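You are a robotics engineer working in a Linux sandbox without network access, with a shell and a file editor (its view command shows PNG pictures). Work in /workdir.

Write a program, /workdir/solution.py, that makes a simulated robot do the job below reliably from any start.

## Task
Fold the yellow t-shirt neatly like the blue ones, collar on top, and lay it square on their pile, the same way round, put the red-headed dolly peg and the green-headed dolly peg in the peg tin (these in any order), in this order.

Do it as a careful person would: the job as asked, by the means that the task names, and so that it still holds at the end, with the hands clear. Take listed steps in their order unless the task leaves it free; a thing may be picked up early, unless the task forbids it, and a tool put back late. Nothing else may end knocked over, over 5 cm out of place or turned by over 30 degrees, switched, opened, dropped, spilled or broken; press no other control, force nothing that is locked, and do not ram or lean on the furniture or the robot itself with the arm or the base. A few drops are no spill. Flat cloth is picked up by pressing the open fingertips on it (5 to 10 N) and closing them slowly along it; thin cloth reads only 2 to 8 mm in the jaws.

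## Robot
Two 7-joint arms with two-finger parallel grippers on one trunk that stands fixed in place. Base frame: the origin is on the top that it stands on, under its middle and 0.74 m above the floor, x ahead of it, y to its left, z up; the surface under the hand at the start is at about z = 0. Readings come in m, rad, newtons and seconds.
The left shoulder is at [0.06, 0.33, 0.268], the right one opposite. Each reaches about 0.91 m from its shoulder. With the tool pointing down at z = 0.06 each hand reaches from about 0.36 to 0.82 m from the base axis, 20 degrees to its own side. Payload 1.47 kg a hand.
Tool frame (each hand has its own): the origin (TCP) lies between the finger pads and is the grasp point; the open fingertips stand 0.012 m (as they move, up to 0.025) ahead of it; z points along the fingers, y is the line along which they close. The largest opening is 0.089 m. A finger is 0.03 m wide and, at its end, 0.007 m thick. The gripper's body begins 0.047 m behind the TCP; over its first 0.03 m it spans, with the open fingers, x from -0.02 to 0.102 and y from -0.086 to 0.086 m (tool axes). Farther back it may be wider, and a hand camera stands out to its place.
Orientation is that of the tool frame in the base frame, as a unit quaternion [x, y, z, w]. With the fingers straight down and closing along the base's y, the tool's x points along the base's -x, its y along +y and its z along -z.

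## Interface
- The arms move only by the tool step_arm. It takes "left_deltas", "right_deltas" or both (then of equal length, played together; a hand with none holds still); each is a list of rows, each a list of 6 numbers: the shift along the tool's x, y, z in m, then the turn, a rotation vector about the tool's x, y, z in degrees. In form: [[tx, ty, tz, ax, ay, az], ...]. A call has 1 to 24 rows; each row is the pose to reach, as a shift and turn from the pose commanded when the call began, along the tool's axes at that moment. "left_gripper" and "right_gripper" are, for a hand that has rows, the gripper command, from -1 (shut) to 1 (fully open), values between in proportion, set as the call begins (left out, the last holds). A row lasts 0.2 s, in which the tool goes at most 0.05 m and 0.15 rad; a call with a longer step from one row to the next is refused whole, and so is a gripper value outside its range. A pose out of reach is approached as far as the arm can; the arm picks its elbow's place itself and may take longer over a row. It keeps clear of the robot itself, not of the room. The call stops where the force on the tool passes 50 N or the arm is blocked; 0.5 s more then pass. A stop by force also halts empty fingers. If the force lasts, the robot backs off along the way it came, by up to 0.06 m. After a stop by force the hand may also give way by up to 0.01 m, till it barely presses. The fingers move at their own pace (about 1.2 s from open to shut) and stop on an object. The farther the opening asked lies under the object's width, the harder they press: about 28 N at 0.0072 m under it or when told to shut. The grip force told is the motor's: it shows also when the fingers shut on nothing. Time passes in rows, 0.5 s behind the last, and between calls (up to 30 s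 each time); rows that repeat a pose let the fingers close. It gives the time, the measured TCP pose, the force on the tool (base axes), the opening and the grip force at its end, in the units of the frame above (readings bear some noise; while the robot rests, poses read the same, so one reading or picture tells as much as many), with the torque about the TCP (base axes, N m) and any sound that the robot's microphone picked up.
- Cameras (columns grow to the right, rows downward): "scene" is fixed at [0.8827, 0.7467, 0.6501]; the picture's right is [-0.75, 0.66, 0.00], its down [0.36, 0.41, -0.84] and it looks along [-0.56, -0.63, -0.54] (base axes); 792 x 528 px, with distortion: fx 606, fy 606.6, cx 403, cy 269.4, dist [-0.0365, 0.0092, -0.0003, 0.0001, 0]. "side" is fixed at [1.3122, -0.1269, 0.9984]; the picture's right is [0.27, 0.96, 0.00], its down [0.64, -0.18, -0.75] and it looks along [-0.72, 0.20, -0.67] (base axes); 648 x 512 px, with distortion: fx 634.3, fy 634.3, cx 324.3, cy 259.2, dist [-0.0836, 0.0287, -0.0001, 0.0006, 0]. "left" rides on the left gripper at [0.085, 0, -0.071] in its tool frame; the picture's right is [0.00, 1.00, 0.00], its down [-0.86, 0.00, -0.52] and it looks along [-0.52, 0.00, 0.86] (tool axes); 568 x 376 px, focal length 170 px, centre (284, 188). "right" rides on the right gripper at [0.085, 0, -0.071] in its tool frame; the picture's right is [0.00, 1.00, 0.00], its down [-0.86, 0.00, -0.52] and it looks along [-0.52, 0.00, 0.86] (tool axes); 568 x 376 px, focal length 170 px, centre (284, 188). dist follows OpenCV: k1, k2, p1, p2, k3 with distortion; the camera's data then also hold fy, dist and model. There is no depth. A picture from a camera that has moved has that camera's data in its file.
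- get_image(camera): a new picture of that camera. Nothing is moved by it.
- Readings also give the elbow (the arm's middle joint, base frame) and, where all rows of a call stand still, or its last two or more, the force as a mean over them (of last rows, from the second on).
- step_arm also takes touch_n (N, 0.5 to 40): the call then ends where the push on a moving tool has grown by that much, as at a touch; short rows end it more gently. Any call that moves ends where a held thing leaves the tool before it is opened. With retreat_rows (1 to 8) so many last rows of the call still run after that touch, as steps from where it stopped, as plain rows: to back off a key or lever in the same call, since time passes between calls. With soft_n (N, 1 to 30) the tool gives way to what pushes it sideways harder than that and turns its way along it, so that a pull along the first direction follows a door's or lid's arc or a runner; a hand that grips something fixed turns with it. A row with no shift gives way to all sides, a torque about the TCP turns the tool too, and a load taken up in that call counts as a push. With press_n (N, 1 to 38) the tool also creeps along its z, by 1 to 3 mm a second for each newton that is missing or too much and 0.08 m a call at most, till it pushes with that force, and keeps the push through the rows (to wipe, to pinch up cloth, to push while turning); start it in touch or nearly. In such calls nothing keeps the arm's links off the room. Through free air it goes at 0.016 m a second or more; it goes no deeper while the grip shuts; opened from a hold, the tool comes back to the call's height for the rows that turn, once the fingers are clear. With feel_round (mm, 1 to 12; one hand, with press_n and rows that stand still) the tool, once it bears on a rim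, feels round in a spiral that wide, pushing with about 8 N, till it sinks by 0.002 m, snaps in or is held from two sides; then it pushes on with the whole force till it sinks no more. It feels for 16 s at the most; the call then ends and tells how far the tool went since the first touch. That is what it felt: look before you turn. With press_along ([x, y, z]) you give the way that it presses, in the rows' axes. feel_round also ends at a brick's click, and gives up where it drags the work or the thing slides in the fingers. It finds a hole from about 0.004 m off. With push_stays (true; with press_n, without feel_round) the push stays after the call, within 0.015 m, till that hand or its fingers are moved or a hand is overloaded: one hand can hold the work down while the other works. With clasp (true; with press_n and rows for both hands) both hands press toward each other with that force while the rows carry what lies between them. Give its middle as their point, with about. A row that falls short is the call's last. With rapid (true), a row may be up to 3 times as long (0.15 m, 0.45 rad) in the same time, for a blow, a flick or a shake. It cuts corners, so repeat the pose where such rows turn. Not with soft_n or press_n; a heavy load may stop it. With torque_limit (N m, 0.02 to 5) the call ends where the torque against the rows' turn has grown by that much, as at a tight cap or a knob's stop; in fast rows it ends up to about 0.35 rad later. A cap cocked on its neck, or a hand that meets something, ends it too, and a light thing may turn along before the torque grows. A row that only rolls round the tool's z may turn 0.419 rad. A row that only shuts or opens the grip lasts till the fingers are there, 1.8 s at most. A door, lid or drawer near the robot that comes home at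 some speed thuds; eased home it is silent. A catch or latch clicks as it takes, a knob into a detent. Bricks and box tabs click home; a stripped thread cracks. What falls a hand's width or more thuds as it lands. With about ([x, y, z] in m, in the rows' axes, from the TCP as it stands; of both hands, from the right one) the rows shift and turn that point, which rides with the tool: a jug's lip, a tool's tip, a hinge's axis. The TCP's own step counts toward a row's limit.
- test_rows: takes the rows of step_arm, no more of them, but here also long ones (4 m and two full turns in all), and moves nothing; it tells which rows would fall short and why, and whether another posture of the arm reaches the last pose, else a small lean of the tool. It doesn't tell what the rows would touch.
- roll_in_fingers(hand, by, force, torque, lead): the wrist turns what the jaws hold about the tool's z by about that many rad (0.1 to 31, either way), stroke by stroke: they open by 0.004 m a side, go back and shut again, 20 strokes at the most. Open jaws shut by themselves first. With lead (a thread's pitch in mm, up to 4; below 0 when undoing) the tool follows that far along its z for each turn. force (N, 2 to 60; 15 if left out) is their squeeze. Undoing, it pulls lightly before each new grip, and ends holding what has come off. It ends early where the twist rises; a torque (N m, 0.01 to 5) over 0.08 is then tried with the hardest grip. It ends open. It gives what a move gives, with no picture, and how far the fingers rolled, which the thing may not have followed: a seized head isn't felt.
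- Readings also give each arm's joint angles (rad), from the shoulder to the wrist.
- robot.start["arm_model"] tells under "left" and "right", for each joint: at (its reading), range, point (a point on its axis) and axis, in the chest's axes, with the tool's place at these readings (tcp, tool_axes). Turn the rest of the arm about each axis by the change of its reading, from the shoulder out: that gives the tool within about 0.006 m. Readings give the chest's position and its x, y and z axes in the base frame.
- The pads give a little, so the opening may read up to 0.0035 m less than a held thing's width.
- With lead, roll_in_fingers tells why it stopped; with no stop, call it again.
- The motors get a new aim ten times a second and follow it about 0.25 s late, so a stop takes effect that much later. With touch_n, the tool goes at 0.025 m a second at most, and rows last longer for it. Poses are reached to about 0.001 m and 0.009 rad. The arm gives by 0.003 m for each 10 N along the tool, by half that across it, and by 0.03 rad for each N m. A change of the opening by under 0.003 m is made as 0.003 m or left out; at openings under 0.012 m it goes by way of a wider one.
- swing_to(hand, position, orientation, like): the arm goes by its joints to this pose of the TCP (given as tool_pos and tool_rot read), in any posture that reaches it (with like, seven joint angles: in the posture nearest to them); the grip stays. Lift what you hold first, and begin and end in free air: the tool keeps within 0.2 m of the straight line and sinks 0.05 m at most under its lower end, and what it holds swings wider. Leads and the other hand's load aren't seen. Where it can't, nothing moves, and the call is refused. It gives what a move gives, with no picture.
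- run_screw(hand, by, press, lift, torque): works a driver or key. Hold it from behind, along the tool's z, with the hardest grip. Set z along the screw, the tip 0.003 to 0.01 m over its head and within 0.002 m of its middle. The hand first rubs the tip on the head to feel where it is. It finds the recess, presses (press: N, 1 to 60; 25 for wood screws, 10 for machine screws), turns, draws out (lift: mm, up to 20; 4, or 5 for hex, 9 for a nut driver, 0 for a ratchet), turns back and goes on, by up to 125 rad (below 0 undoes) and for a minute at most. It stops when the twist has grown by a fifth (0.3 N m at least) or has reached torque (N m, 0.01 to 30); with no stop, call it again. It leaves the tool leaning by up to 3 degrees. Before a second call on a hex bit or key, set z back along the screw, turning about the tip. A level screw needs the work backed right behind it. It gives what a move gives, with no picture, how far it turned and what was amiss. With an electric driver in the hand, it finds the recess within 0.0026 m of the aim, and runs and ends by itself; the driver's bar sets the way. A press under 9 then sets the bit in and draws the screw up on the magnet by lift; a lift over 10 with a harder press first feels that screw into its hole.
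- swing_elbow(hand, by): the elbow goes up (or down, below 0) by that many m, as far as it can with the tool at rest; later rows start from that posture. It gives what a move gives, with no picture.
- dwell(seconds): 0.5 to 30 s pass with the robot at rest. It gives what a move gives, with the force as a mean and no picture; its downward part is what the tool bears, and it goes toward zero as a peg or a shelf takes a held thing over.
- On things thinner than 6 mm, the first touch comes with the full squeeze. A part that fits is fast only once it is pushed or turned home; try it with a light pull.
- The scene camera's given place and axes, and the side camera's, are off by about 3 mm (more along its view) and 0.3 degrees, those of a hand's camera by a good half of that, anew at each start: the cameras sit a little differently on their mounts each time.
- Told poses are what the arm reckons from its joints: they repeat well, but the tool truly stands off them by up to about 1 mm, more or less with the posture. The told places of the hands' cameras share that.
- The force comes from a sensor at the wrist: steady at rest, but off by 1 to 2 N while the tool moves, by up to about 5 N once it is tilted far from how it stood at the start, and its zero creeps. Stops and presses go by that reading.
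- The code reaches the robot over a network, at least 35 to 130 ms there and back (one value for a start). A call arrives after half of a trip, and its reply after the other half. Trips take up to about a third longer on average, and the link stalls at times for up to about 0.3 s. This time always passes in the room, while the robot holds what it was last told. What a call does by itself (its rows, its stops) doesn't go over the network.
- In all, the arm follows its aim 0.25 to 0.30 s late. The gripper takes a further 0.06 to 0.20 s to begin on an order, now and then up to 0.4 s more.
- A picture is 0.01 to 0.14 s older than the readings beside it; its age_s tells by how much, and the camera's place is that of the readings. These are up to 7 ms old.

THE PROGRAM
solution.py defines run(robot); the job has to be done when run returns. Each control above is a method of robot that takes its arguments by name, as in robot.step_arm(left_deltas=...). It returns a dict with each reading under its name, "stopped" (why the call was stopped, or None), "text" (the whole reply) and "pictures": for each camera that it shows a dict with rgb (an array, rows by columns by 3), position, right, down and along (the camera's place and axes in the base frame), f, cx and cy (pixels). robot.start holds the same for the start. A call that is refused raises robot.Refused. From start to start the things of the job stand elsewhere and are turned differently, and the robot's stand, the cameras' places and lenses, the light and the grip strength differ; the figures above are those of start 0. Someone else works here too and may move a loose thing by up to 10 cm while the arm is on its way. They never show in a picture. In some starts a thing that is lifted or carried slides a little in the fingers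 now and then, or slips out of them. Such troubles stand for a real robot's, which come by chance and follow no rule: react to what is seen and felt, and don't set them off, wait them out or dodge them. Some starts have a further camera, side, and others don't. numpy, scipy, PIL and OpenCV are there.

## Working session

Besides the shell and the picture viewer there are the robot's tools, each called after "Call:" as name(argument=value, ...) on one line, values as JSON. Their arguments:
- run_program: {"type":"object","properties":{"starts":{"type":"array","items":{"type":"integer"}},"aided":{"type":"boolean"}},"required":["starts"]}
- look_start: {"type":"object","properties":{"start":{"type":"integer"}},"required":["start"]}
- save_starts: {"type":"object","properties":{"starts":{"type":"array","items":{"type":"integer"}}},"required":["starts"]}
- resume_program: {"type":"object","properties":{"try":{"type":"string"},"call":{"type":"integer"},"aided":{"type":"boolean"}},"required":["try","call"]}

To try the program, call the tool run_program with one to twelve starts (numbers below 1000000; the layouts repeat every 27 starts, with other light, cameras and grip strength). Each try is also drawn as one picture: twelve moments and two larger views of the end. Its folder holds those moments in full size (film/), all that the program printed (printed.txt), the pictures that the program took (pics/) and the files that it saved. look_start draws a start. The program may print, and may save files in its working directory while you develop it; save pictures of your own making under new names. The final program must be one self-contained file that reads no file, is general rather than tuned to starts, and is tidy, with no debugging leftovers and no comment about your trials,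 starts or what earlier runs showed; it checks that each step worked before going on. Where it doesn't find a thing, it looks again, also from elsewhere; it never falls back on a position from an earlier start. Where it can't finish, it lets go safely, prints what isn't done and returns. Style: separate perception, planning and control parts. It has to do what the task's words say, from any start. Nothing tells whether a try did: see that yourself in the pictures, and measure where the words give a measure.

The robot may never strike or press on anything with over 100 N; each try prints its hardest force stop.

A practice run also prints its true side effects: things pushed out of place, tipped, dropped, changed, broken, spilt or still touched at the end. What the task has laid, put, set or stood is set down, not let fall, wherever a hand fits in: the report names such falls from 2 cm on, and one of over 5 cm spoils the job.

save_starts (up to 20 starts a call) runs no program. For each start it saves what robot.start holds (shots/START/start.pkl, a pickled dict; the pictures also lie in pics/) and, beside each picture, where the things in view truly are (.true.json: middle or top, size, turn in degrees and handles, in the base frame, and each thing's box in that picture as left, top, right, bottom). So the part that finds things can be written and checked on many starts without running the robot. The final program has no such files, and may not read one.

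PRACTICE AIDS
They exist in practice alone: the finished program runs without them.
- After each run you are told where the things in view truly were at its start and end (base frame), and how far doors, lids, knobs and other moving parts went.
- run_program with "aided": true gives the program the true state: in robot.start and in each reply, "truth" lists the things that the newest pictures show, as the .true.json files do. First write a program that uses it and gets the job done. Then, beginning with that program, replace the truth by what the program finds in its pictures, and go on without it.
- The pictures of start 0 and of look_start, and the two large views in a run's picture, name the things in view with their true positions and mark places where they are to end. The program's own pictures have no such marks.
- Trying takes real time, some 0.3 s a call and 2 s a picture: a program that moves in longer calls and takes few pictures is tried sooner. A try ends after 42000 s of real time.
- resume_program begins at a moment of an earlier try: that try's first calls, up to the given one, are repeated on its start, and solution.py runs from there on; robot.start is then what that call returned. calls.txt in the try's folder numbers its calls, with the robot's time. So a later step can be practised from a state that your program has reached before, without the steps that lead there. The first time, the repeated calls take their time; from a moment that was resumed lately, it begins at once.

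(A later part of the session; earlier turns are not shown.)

View /workdir/tmp/a.png

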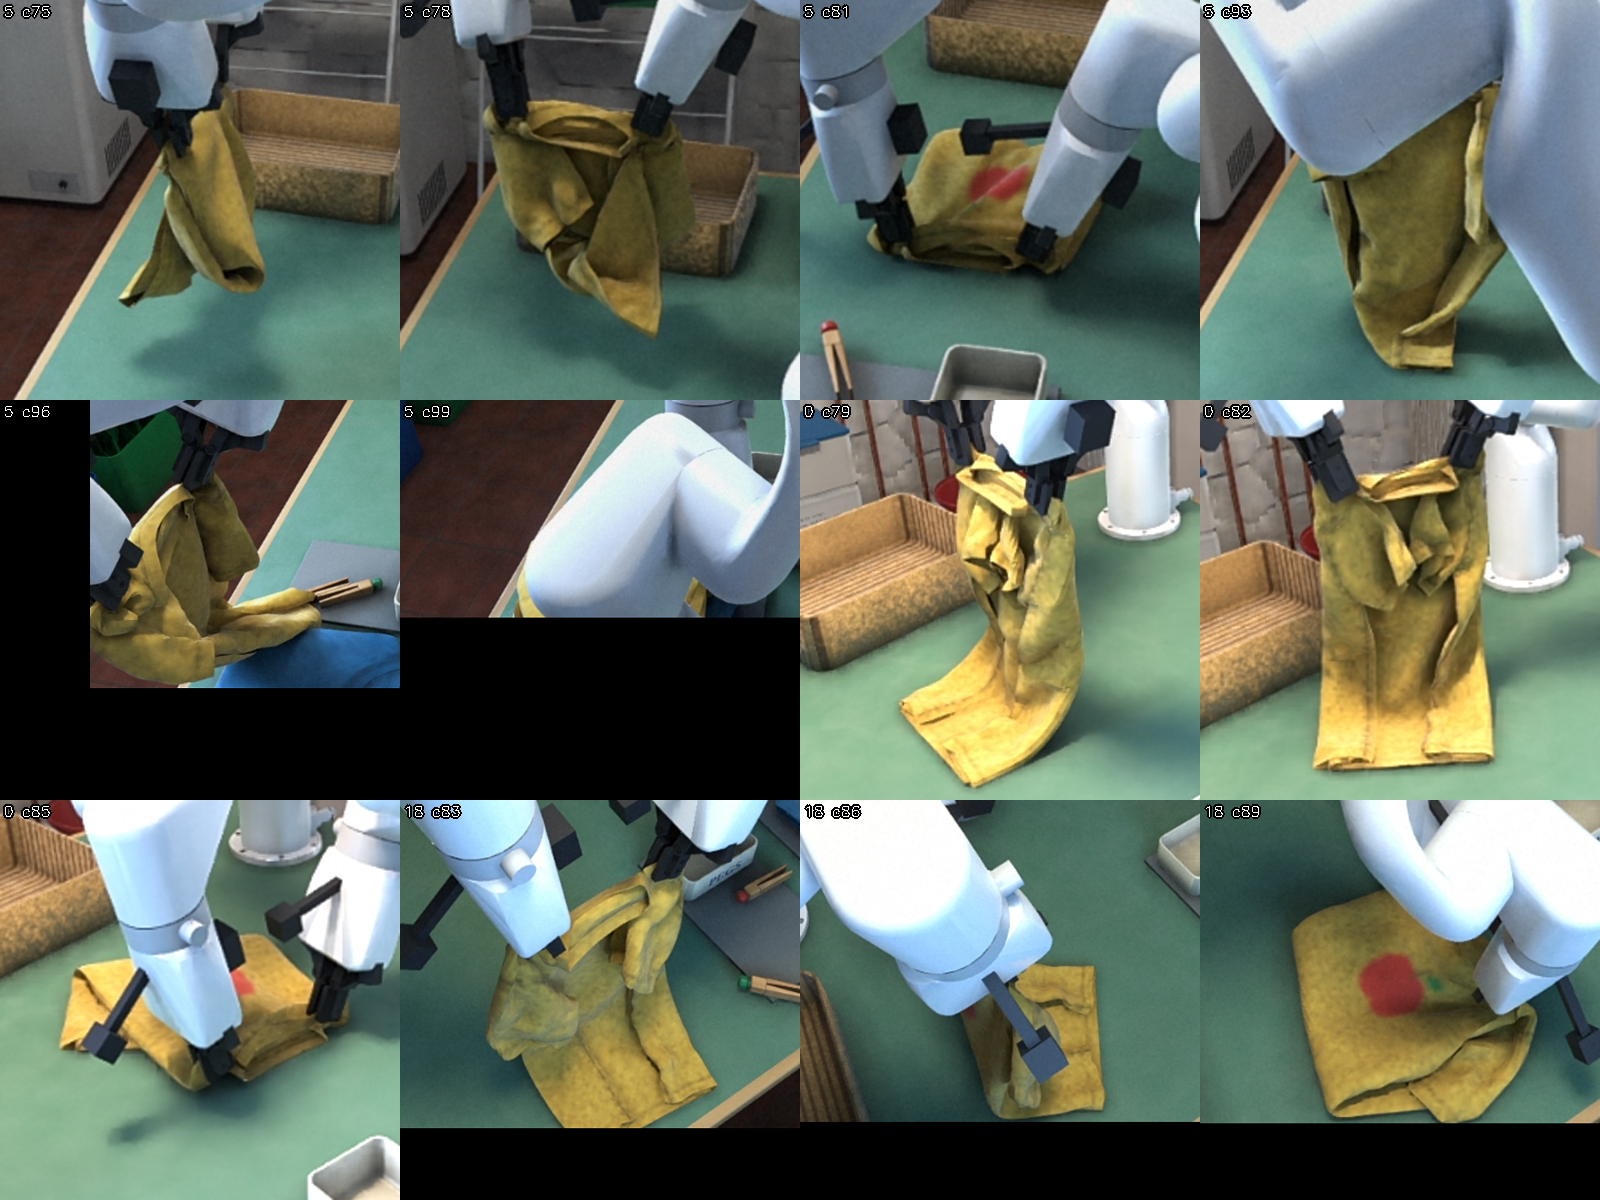

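```bash
cd /workdir; wc -l src/*.py dev/*.py; cat src/1_geometry.py
```

```text
    98 src/1_geometry.py
   298 src/2_perception.py
   285 src/3_planning.py
   151 src/4_control.py
   381 src/5_job.py
    16 dev/a_full.py
     4 dev/a_pegs.py
    80 dev/base.py
    63 dev/base0.py
     7 dev/build.py
    17 dev/cam.py
     8 dev/data.py
    20 dev/e1.py
    28 dev/e2.py
    25 dev/e3.py
    83 dev/e4.py
    57 dev/e5.py
    80 dev/e6.py
     4 dev/layouts.py
     4 dev/lib.py
    15 dev/logs.py
    56 dev/mock.py
   112 dev/mock2.py
    20 dev/mont.py
    24 dev/p2.py
    15 dev/p3.py
    37 dev/perc.py
     7 dev/sheet.py
    32 dev/story.py
     4 dev/tops.py
    20 dev/tp.py
     7 dev/truth.py
    13 dev/variants.py
    71 dev/wrap.py
  2142 total
"""Fold the yellow t-shirt, lay it on the pile of blue ones, then put both dolly pegs in the tin.

The shirt is stretched out by its sleeves, laid flat on its front by its hem, folded in from both
sides and then in half, and turned and carried to the pile with both hands.

Lengths are metres in the base frame, angles are degrees. A pose is the array
[x, y, z, yaw, lean_x, lean_y]: the tool turned by yaw about the vertical and then tipped from
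straight down, so that its fingers point along the lean. The fingers close across the yaw, and the
hand's camera sits on the side opposite to it.
"""
from dataclasses import dataclass

import cv2
import numpy as np
from scipy import ndimage, stats
from scipy.spatial.transform import Rotation

HANDS = ('left', 'right')
SHOULDER = {'left': np.array([0.06, 0.33, 0.268]), 'right': np.array([0.06, -0.33, 0.268])}
AHEAD = np.array([1.0, 0.0])
FULL_OPENING = 0.089
FINGERTIP = 0.025  # how far the nearly shut fingertips stand ahead of the tool's origin

SHIRT_LENGTH, SHIRT_WIDTH, COLLAR_WIDTH = 0.437, 0.32, 0.104
PILE_TOP, PILE_AREA = 0.05, 0.041
TIN_LENGTH, TIN_WIDTH, TIN_RIM, TIN_FLOOR = 0.125, 0.085, 0.053, 0.012
PEG_LENGTH, PEG_WIDTH, PEG_HEIGHT = 0.09, 0.016, 0.016
PEG_COLOURS = ('red', 'green')


class Trouble(Exception):
    """A step did not work out."""


# ======================================================================================= geometry

def unit(vector):
    return np.asarray(vector, float) / np.linalg.norm(vector)


def heading(vector):
    return float(np.degrees(np.arctan2(vector[1], vector[0])))


def direction(angle):
    return np.array([np.cos(np.radians(angle)), np.sin(np.radians(angle))])


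def left_of(vector):
    return np.array([-vector[1], vector[0]])


def near_angle(angle, reference, period=360):
    """The equivalent of an angle that lies nearest to the reference."""
    return reference + (angle - reference + period / 2) % period - period / 2


@dataclass
class Box:
    """A level rectangle; its length runs along the axis."""
    centre: np.ndarray
    axis: np.ndarray
    length: float
    width: float

    def at(self, along, across=0.0):
        return self.centre + along * self.axis + across * left_of(self.axis)

    def local(self, points):
        return (points - self.centre) @ np.array([self.axis, left_of(self.axis)]).T

    def distance(self, points):
        """Distance from the outline, negative inside."""
        beyond = np.abs(self.local(points)) - [self.length / 2, self.width / 2]
        return np.linalg.norm(np.maximum(beyond, 0), axis=-1) + np.minimum(beyond.max(axis=-1), 0)


def pose(xy, z, yaw, lean=(0, 0)):
    return np.array([xy[0], xy[1], z, yaw, lean[0], lean[1]], float)


def shifted(start, xy=(0, 0), z=0.0):
    return start + pose(xy, z, 0)


def lean_rotation(lean):
    return Rotation.from_rotvec([lean[1], -lean[0], 0], degrees=True)


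def orientation(tool):
    fingers_down = Rotation.from_euler('y', 180, degrees=True)
    return lean_rotation(tool[4:]) * Rotation.from_euler('z', tool[3], degrees=True) * fingers_down


def bearing(hand, xy):
    return heading(xy[:2] - SHOULDER[hand][:2])
```

```bash
cd /workdir; cat src/2_perception.py
```

```text
# ===================================================================================== perception

class TopView:
    """A hand camera's picture laid onto a level plane.

    red and blue are log ratios to green, light is log green. All three are taken relative to the
    table top in the same picture, which cancels exposure and colour cast.
    """

    def __init__(self, picture, height, around=None, radius=0.15, cell=0.002):
        low, high = ((0.0, -0.65), (0.85, 0.8)) if around is None else (around - radius, around + radius)
        self.cell = cell
        self.points = np.dstack(np.meshgrid(np.arange(low[0], high[0], cell),
                                            np.arange(low[1], high[1], cell), indexing='ij'))
        rays = np.dstack([self.points, np.full(self.points.shape[:2], height)]) - picture['position']
        depth = np.maximum(rays @ picture['along'], 1e-6)
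        column = (picture['f'] * (rays @ picture['right']) / depth + picture['cx']).astype('f4')
        row = (picture['f'] * (rays @ picture['down']) / depth + picture['cy']).astype('f4')
        rows, columns = picture['rgb'].shape[:2]
        self.seen = (column >= 0) & (column <= columns - 1) & (row >= 0) & (row <= rows - 1)
        colours = cv2.remap(self._relative_colours(picture['rgb']), column, row, cv2.INTER_LINEAR)
        self.red, self.blue, self.light = np.moveaxis(colours, -1, 0)

    @staticmethod
    def _relative_colours(rgb):
        red, green, blue = np.moveaxis(np.log(cv2.GaussianBlur(rgb.astype('f4'), (0, 0), 0.7) + 4), -1, 0)
        colours = np.dstack([red - green, blue - green, green])
        sample = colours[::3, ::3].reshape(-1, 3)
        table = sample[(sample[:, 0] < -0.15) & (sample[:, 1] < 0.06) & (sample[:, 1] > -0.3)]
        if len(table) < 100:
            raise Trouble('the table top is not in view')
        return colours - np.median(table, axis=0)

    def bare_table(self):
        return self.seen & (np.abs(self.red) < 0.19) & (np.abs(self.blue) < 0.16)

    def plain_ground(self):
        """1 where there is neither wood nor wicker, yellow cloth or floor."""
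        return (self.seen & (self.red - self.blue < 0.5)).astype(float)

    def sample(self, layer, points):
        index = (points - self.points[0, 0]) / self.cell
        return ndimage.map_coordinates(layer, np.moveaxis(index, -1, 0), order=1)


def opened(mask, size):
    return cv2.morphologyEx(mask.astype('u1'), cv2.MORPH_OPEN, np.ones((size, size), 'u1')) > 0


def grown(mask, size):
    return cv2.dilate(mask.astype('u1'), np.ones((size, size), 'u1')) > 0


def blobs(view, mask, smallest, largest=np.inf):
    """The connected parts of a mask within a range of areas, largest first."""
    _, labels, sizes, _ = cv2.connectedComponentsWithStats(mask.astype('u1'))
    areas = sizes[1:, cv2.CC_STAT_AREA] * view.cell ** 2
    return [labels == index + 1 for index in np.argsort(-areas) if smallest <= areas[index] <= largest]


def extent(points, origin, way, half_width=0.012):
    """How far the points reach from the origin in a narrow lane along the given way."""
    along, across = Box(origin, way, 0, 0).local(points).T
    lane = along[np.abs(across) < half_width]
    return float(np.percentile(lane, 99.5)) if len(lane) else 0.0


def fit_edge(points, origin, way, span):
    """The distance from the origin of the edge that faces the given way, and the angle it is turned by."""
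    lanes = np.linspace(-span / 2, span / 2, 9)
    reach = [extent(points, origin + lane * left_of(way), way, span / 16) for lane in lanes]
    slope, offset = stats.siegelslopes(reach, lanes)
    return offset, -np.degrees(np.arctan(slope))


def fit_box(points, axis, spread=30):
    """The rectangle that the points fill, spurs left out; its axis is within the spread of the given one."""
    sample = points[::max(1, len(points) // 3000) | 1]

    def box_at(angle):
        frame = Box(np.zeros(2), direction(angle), 0, 0)
        low, high = np.percentile(frame.local(sample), [1.5, 98.5], axis=0)
        return Box(frame.at(*(low + high) / 2), frame.axis, *(high - low) / 0.97)

    boxes = (box_at(heading(axis) + turn) for turn in np.arange(-spread, spread + 1, 3))
    box = min(boxes, key=lambda box: box.length * box.width)
    turns = [fit_edge(points, box.centre, side * left_of(box.axis), 0.7 * box.length)[1] for side in (1, -1)]
    return box_at(heading(box.axis) + np.clip(np.mean(turns), -6, 6))


def extreme(points, way):
    reach = points @ way
    return points[reach > reach.max() - 0.002].mean(axis=0)


@dataclass
class Cloth:
    """The yellow shirt's footprint, and the middle of the print on its front if that shows."""
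    points: np.ndarray
    area: float
    print_at: np.ndarray


def cloth_mask(view):
    """The largest patch of yellow, with its creases and its print. Wood and wicker are redder."""
    yellow = opened((view.blue < np.minimum(-0.33, -0.78 * view.red)) & (view.red > 0.2), 3)
    patches = blobs(view, ~opened(~yellow, 5), 0.005)
    return ndimage.binary_fill_holes(patches[0]) if patches else np.zeros_like(view.seen)


def find_cloth(picture, height):
    view = TopView(picture, height)
    mask = cloth_mask(view)
    if not mask.any():
        return None
    prints = blobs(view, mask & (view.red > 0.9), 0.001)
    return Cloth(view.points[mask], mask.sum() * view.cell ** 2, view.points[prints[0]].mean(axis=0) if prints else None)


def corner_at(cloth, tip):
    """A corner of the footprint and the way that it points."""
    corner = cloth.points[np.linalg.norm(cloth.points - tip, axis=1) < 0.028]
    return tip, unit(tip - corner.mean(axis=0))


def find_tips(cloth):
    """The two corners of a heap that lie farthest apart, the right or near one first."""
    hull = cv2.convexHull(cloth.points.astype('f4'))[:, 0].astype(float)
    spans = np.linalg.norm(hull[:, None] - hull[None], axis=-1)
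    ends = hull[list(np.unravel_index(spans.argmax(), spans.shape))]
    return [corner_at(cloth, tip) for tip in sorted(ends, key=sum)]


def find_hem(cloth):
    """The straight edge far from the robot, as a box of no length that faces outward, or None."""
    far = cloth.points[cloth.points[:, 0] > cloth.points[:, 0].max() - 0.1]
    left, right = extreme(far, direction(45)), extreme(far, direction(-45))
    width = np.linalg.norm(left - right)
    if not 0.14 < width < SHIRT_WIDTH + 0.03:
        return None
    middle, outward = (left + right) / 2, -left_of(left - right) / width
    bulge, turn = fit_edge(cloth.points, middle - 0.05 * outward, outward, 0.8 * width)
    if abs(bulge - 0.05) > 0.02 or abs(turn) > 10 or abs(heading(outward)) > 25:
        return None
    return Box(middle, outward, 0, width)


def find_body(cloth):
    """The shirt at full length on its front, as a box along its middle from collar to hem, or None."""
    hem = find_hem(cloth)
    if hem is None or cloth.print_at is not None:
        return None
    offset, turn = fit_edge(cloth.points, hem.at(-0.05), hem.axis, 0.8 * hem.width)
    hem = Box(hem.at(offset - 0.05), direction(heading(hem.axis) + turn), 0, hem.width)
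    local = hem.local(cloth.points)
    top = local[local[:, 0] < local[:, 0].min() + 0.04]
    collar = np.array([top[:, 0].min(), top[:, 1].mean()])
    halves = [top[side * (top[:, 1] - collar[1]) > 0.015] for side in (1, -1)]
    if all(len(half) for half in halves):
        left, right = (extreme(half, -AHEAD) for half in halves)
        if abs(left[1] - right[1] - COLLAR_WIDTH) < 0.025:
            collar = (left + right) / 2
    if abs(collar[0] + SHIRT_LENGTH) > 0.035:
        return None
    return Box(hem.at(collar[0] / 2, collar[1]), hem.axis, -collar[0], hem.width)


def side_reach(cloth, body, side):
    """How far the cloth reaches out from the body's middle line, at several places from shoulder to hem."""
    places = np.linspace(0.05 - body.length / 2, body.length / 2 - 0.02, 14)
    return np.array([extent(cloth.points, body.at(along), side * left_of(body.axis)) for along in places])


def find_packet(cloth):
    """The folded shirt, front up, its axis running from the collar to the fold, or None."""
    if cloth.print_at is None:
        return None
    box = fit_box(cloth.points, cloth.print_at - cloth.points.mean(axis=0))
    if not (0.17 < box.length < 0.28 and 0.15 < box.width < 0.24 and cloth.area > 0.85 * box.length * box.width):
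        return None
    fold, _ = fit_edge(cloth.points, box.centre, box.axis, 0.75 * box.width)
    collar = np.mean([extent(cloth.points, box.at(0, side * COLLAR_WIDTH / 2), -box.axis, 0.02) for side in (1, -1)])
    return Box(box.at((fold - collar) / 2), box.axis, fold + collar, box.width)


def find_room(picture):
    """The x of the table's far edge, and points of what stands on the table besides the shirt."""
    view = TopView(picture, 0.0)
    x, y = np.moveaxis(view.points, -1, 0)
    clear = opened(view.bare_table(), 3) | grown(cloth_mask(view), 9)
    end = x[:, 0][(clear & (np.abs(y) < 0.2)).sum(axis=1) * view.cell > 0.15].max()
    taken = opened(view.seen & ~clear, 4) & (x > 0.18) & (x < end - 0.012)
    return end + 0.012, view.points[taken & grown(~taken, 3)]


def find_free_table(picture):
    """Points on the bare table, with their distances from everything else."""
    view = TopView(picture, 0.0, cell=0.004)
    free = ~opened(~view.bare_table(), 2)
    return view.points[free], ndimage.distance_transform_edt(free)[free] * view.cell


def find_pile(picture):
    """The top blue shirt, its axis running from the collar to the fold."""
    view = TopView(picture, PILE_TOP - 0.01)
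    blue = opened((view.blue - view.red > 0.25) & (view.blue > 0.1), 5)
    for mask in blobs(view, blue, 0.75 * PILE_AREA, 1.4 * PILE_AREA):
        points = view.points[ndimage.binary_fill_holes(mask)]
        box = fit_box(points, AHEAD, 45)
        if box.width > box.length:
            box = fit_box(points, left_of(box.axis), 3)
        if len(points) * view.cell ** 2 < 0.85 * box.length * box.width or box.length > 1.5 * box.width:
            continue
        along = box.local(points)[:, 0]
        if (along > along.max() - 0.018).sum() < (along < along.min() + 0.018).sum():
            box.axis, along = -box.axis, -along
        # The thin collar points and the rounded sides read a little small.
        collar, fold = along.min() - 0.008, np.percentile(along, 99.7) + 0.002
        return Box(box.at((collar + fold) / 2), box.axis, fold - collar, box.width + 0.007)
    return None


def tin_silhouette(tin, camera):
    """What the tin covers in the plane of its rim, the outer walls that face the camera included."""
    half, nadir = np.array([tin.length, tin.width]) / 2, tin.local(camera[:2])
    shrink = (camera[2] - TIN_RIM) / (camera[2] - TIN_FLOOR)
    low = np.minimum(-half, nadir - (half + nadir) * shrink)
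    high = np.maximum(half, nadir + (half - nadir) * shrink)
    return Box(tin.at(*(low + high) / 2), tin.axis, *(high - low))


def find_tin(picture, earlier=None):
    """The tin, found by its pale outline round a warm-coloured floor; only about as it stood earlier, if given."""
    view = TopView(picture, TIN_RIM, earlier and earlier.centre, radius=0.2, cell=0.003)
    pale = np.clip(2 - np.abs(view.red - 0.33) / 0.13, 0, 1) * np.clip(2 - np.abs(view.blue - 0.05) / 0.13, 0, 1)
    shine = (pale * np.clip(view.light + 0.9, 0, 1.6)).astype('f4')
    warm = (np.clip((view.red - view.blue - 0.14) / 0.1, 0, 1) * (view.blue > -0.3) * (view.red < 0.7)).astype('f4')
    offsets = np.dstack(np.meshgrid(*[np.arange(-31, 32) * view.cell] * 2, indexing='ij'))

    def match(guess, angle):
        outline = tin_silhouette(Box(guess, direction(angle), TIN_LENGTH, TIN_WIDTH), picture['position'])
        depth = outline.distance(guess + offsets)
        rim, outside, inside = (np.exp(-((depth - at) / 0.0025) ** 2) for at in (-0.003, 0.004, -0.025))
        scores = (cv2.filter2D(shine, -1, (rim / rim.sum() - outside / outside.sum()).astype('f4'))
                  * cv2.filter2D(warm, -1, (inside / inside.sum()).astype('f4')))
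        return scores.max(), angle, view.points[np.unravel_index(scores.argmax(), scores.shape)]

    if earlier is None:
        _, angle, centre = max(match(np.asarray(picture['position'][:2]), angle) for angle in range(0, 180, 12))
    else:
        angle, centre = heading(earlier.axis), earlier.centre
    score, angle, centre = max(match(centre, angle + step) for step in range(-6, 7, 2))
    return Box(centre, direction(angle), TIN_LENGTH, TIN_WIDTH) if score > 0.15 else None


def find_heads(view, colour):
    """The places of small balls of a peg head's colour that have plain ground round them."""
    mask = view.red > 0.8 if colour == 'red' else (view.red < -0.1) & (view.red + view.blue < -0.22)
    _, _, sizes, middles = cv2.connectedComponentsWithStats(mask.astype('u1'))
    areas = sizes[:, cv2.CC_STAT_AREA] * view.cell ** 2
    heads = view.points[0, 0] + middles[(areas > 3e-5) & (areas < 6e-4), ::-1] * view.cell
    ring = 0.018 * direction(np.arange(0, 360, 20)).T
    return heads[view.sample(view.plain_ground(), heads[:, None] + ring).mean(axis=1) > 0.5]


def find_peg(picture, colour, near=None):
    """The peg with a head of this colour: a wooden bar on plain ground. Its axis points to the head."""
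    view = TopView(picture, PEG_HEIGHT, near, radius=0.16, cell=0.002 if near is None else 0.001)
    wood = np.clip((view.red - view.blue - 0.3) / 0.2, 0, 1) * (view.blue > -0.38) * (view.red < 0.8)
    ground = view.plain_ground()
    angles = np.radians(np.arange(0, 360, 3))[:, None, None]
    back = np.linspace(0.012, 0.074, 14)[:, None]

    def share(layer, head, *sides):
        x = head[0] - back * np.cos(angles) - np.array(sides) * np.sin(angles)
        y = head[1] - back * np.sin(angles) + np.array(sides) * np.cos(angles)
        return view.sample(layer, np.stack([x, y], axis=-1)).mean(axis=(1, 2))

    best, found = 0.3, None
    for head in find_heads(view, colour):
        scores = share(wood, head, -0.005, 0, 0.005) * share(ground, head, -0.018) * share(ground, head, 0.018)
        if scores.max() > best:
            best, axis = scores.max(), direction(np.degrees(angles.flat[scores.argmax()]))
            found = Box(head - (PEG_LENGTH - PEG_WIDTH) / 2 * axis, axis, PEG_LENGTH, PEG_WIDTH)
    if found is None:
        return None
    body = view.points[(wood > 0.5) & (found.distance(view.points) < 0.007)]
    slope, offset = np.polyfit(*found.local(body).T, 1)
    return Box(found.at(0, offset), unit(found.at(1, slope) - found.at(0, 0)), PEG_LENGTH, PEG_WIDTH)


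def heads_in_tin(picture, tin):
    """Where the heads of the pegs in the tin lie, by colour. They look paler in the light that its walls reflect."""
    view = TopView(picture, TIN_FLOOR + PEG_WIDTH / 2, tin.centre, radius=0.1, cell=0.001)
    inside = view.seen & (tin.distance(view.points) < 0)
    masks = {'red': (view.red > 0.7) & (view.red + view.blue > 0.65), 'green': (view.red < 0.15) & (view.red + view.blue < 0.02)}
    return {colour: view.points[head].mean(axis=0)
            for colour, mask in masks.items() for head in blobs(view, opened(mask & inside, 4), 4e-5, 4e-4)[:1]}
```

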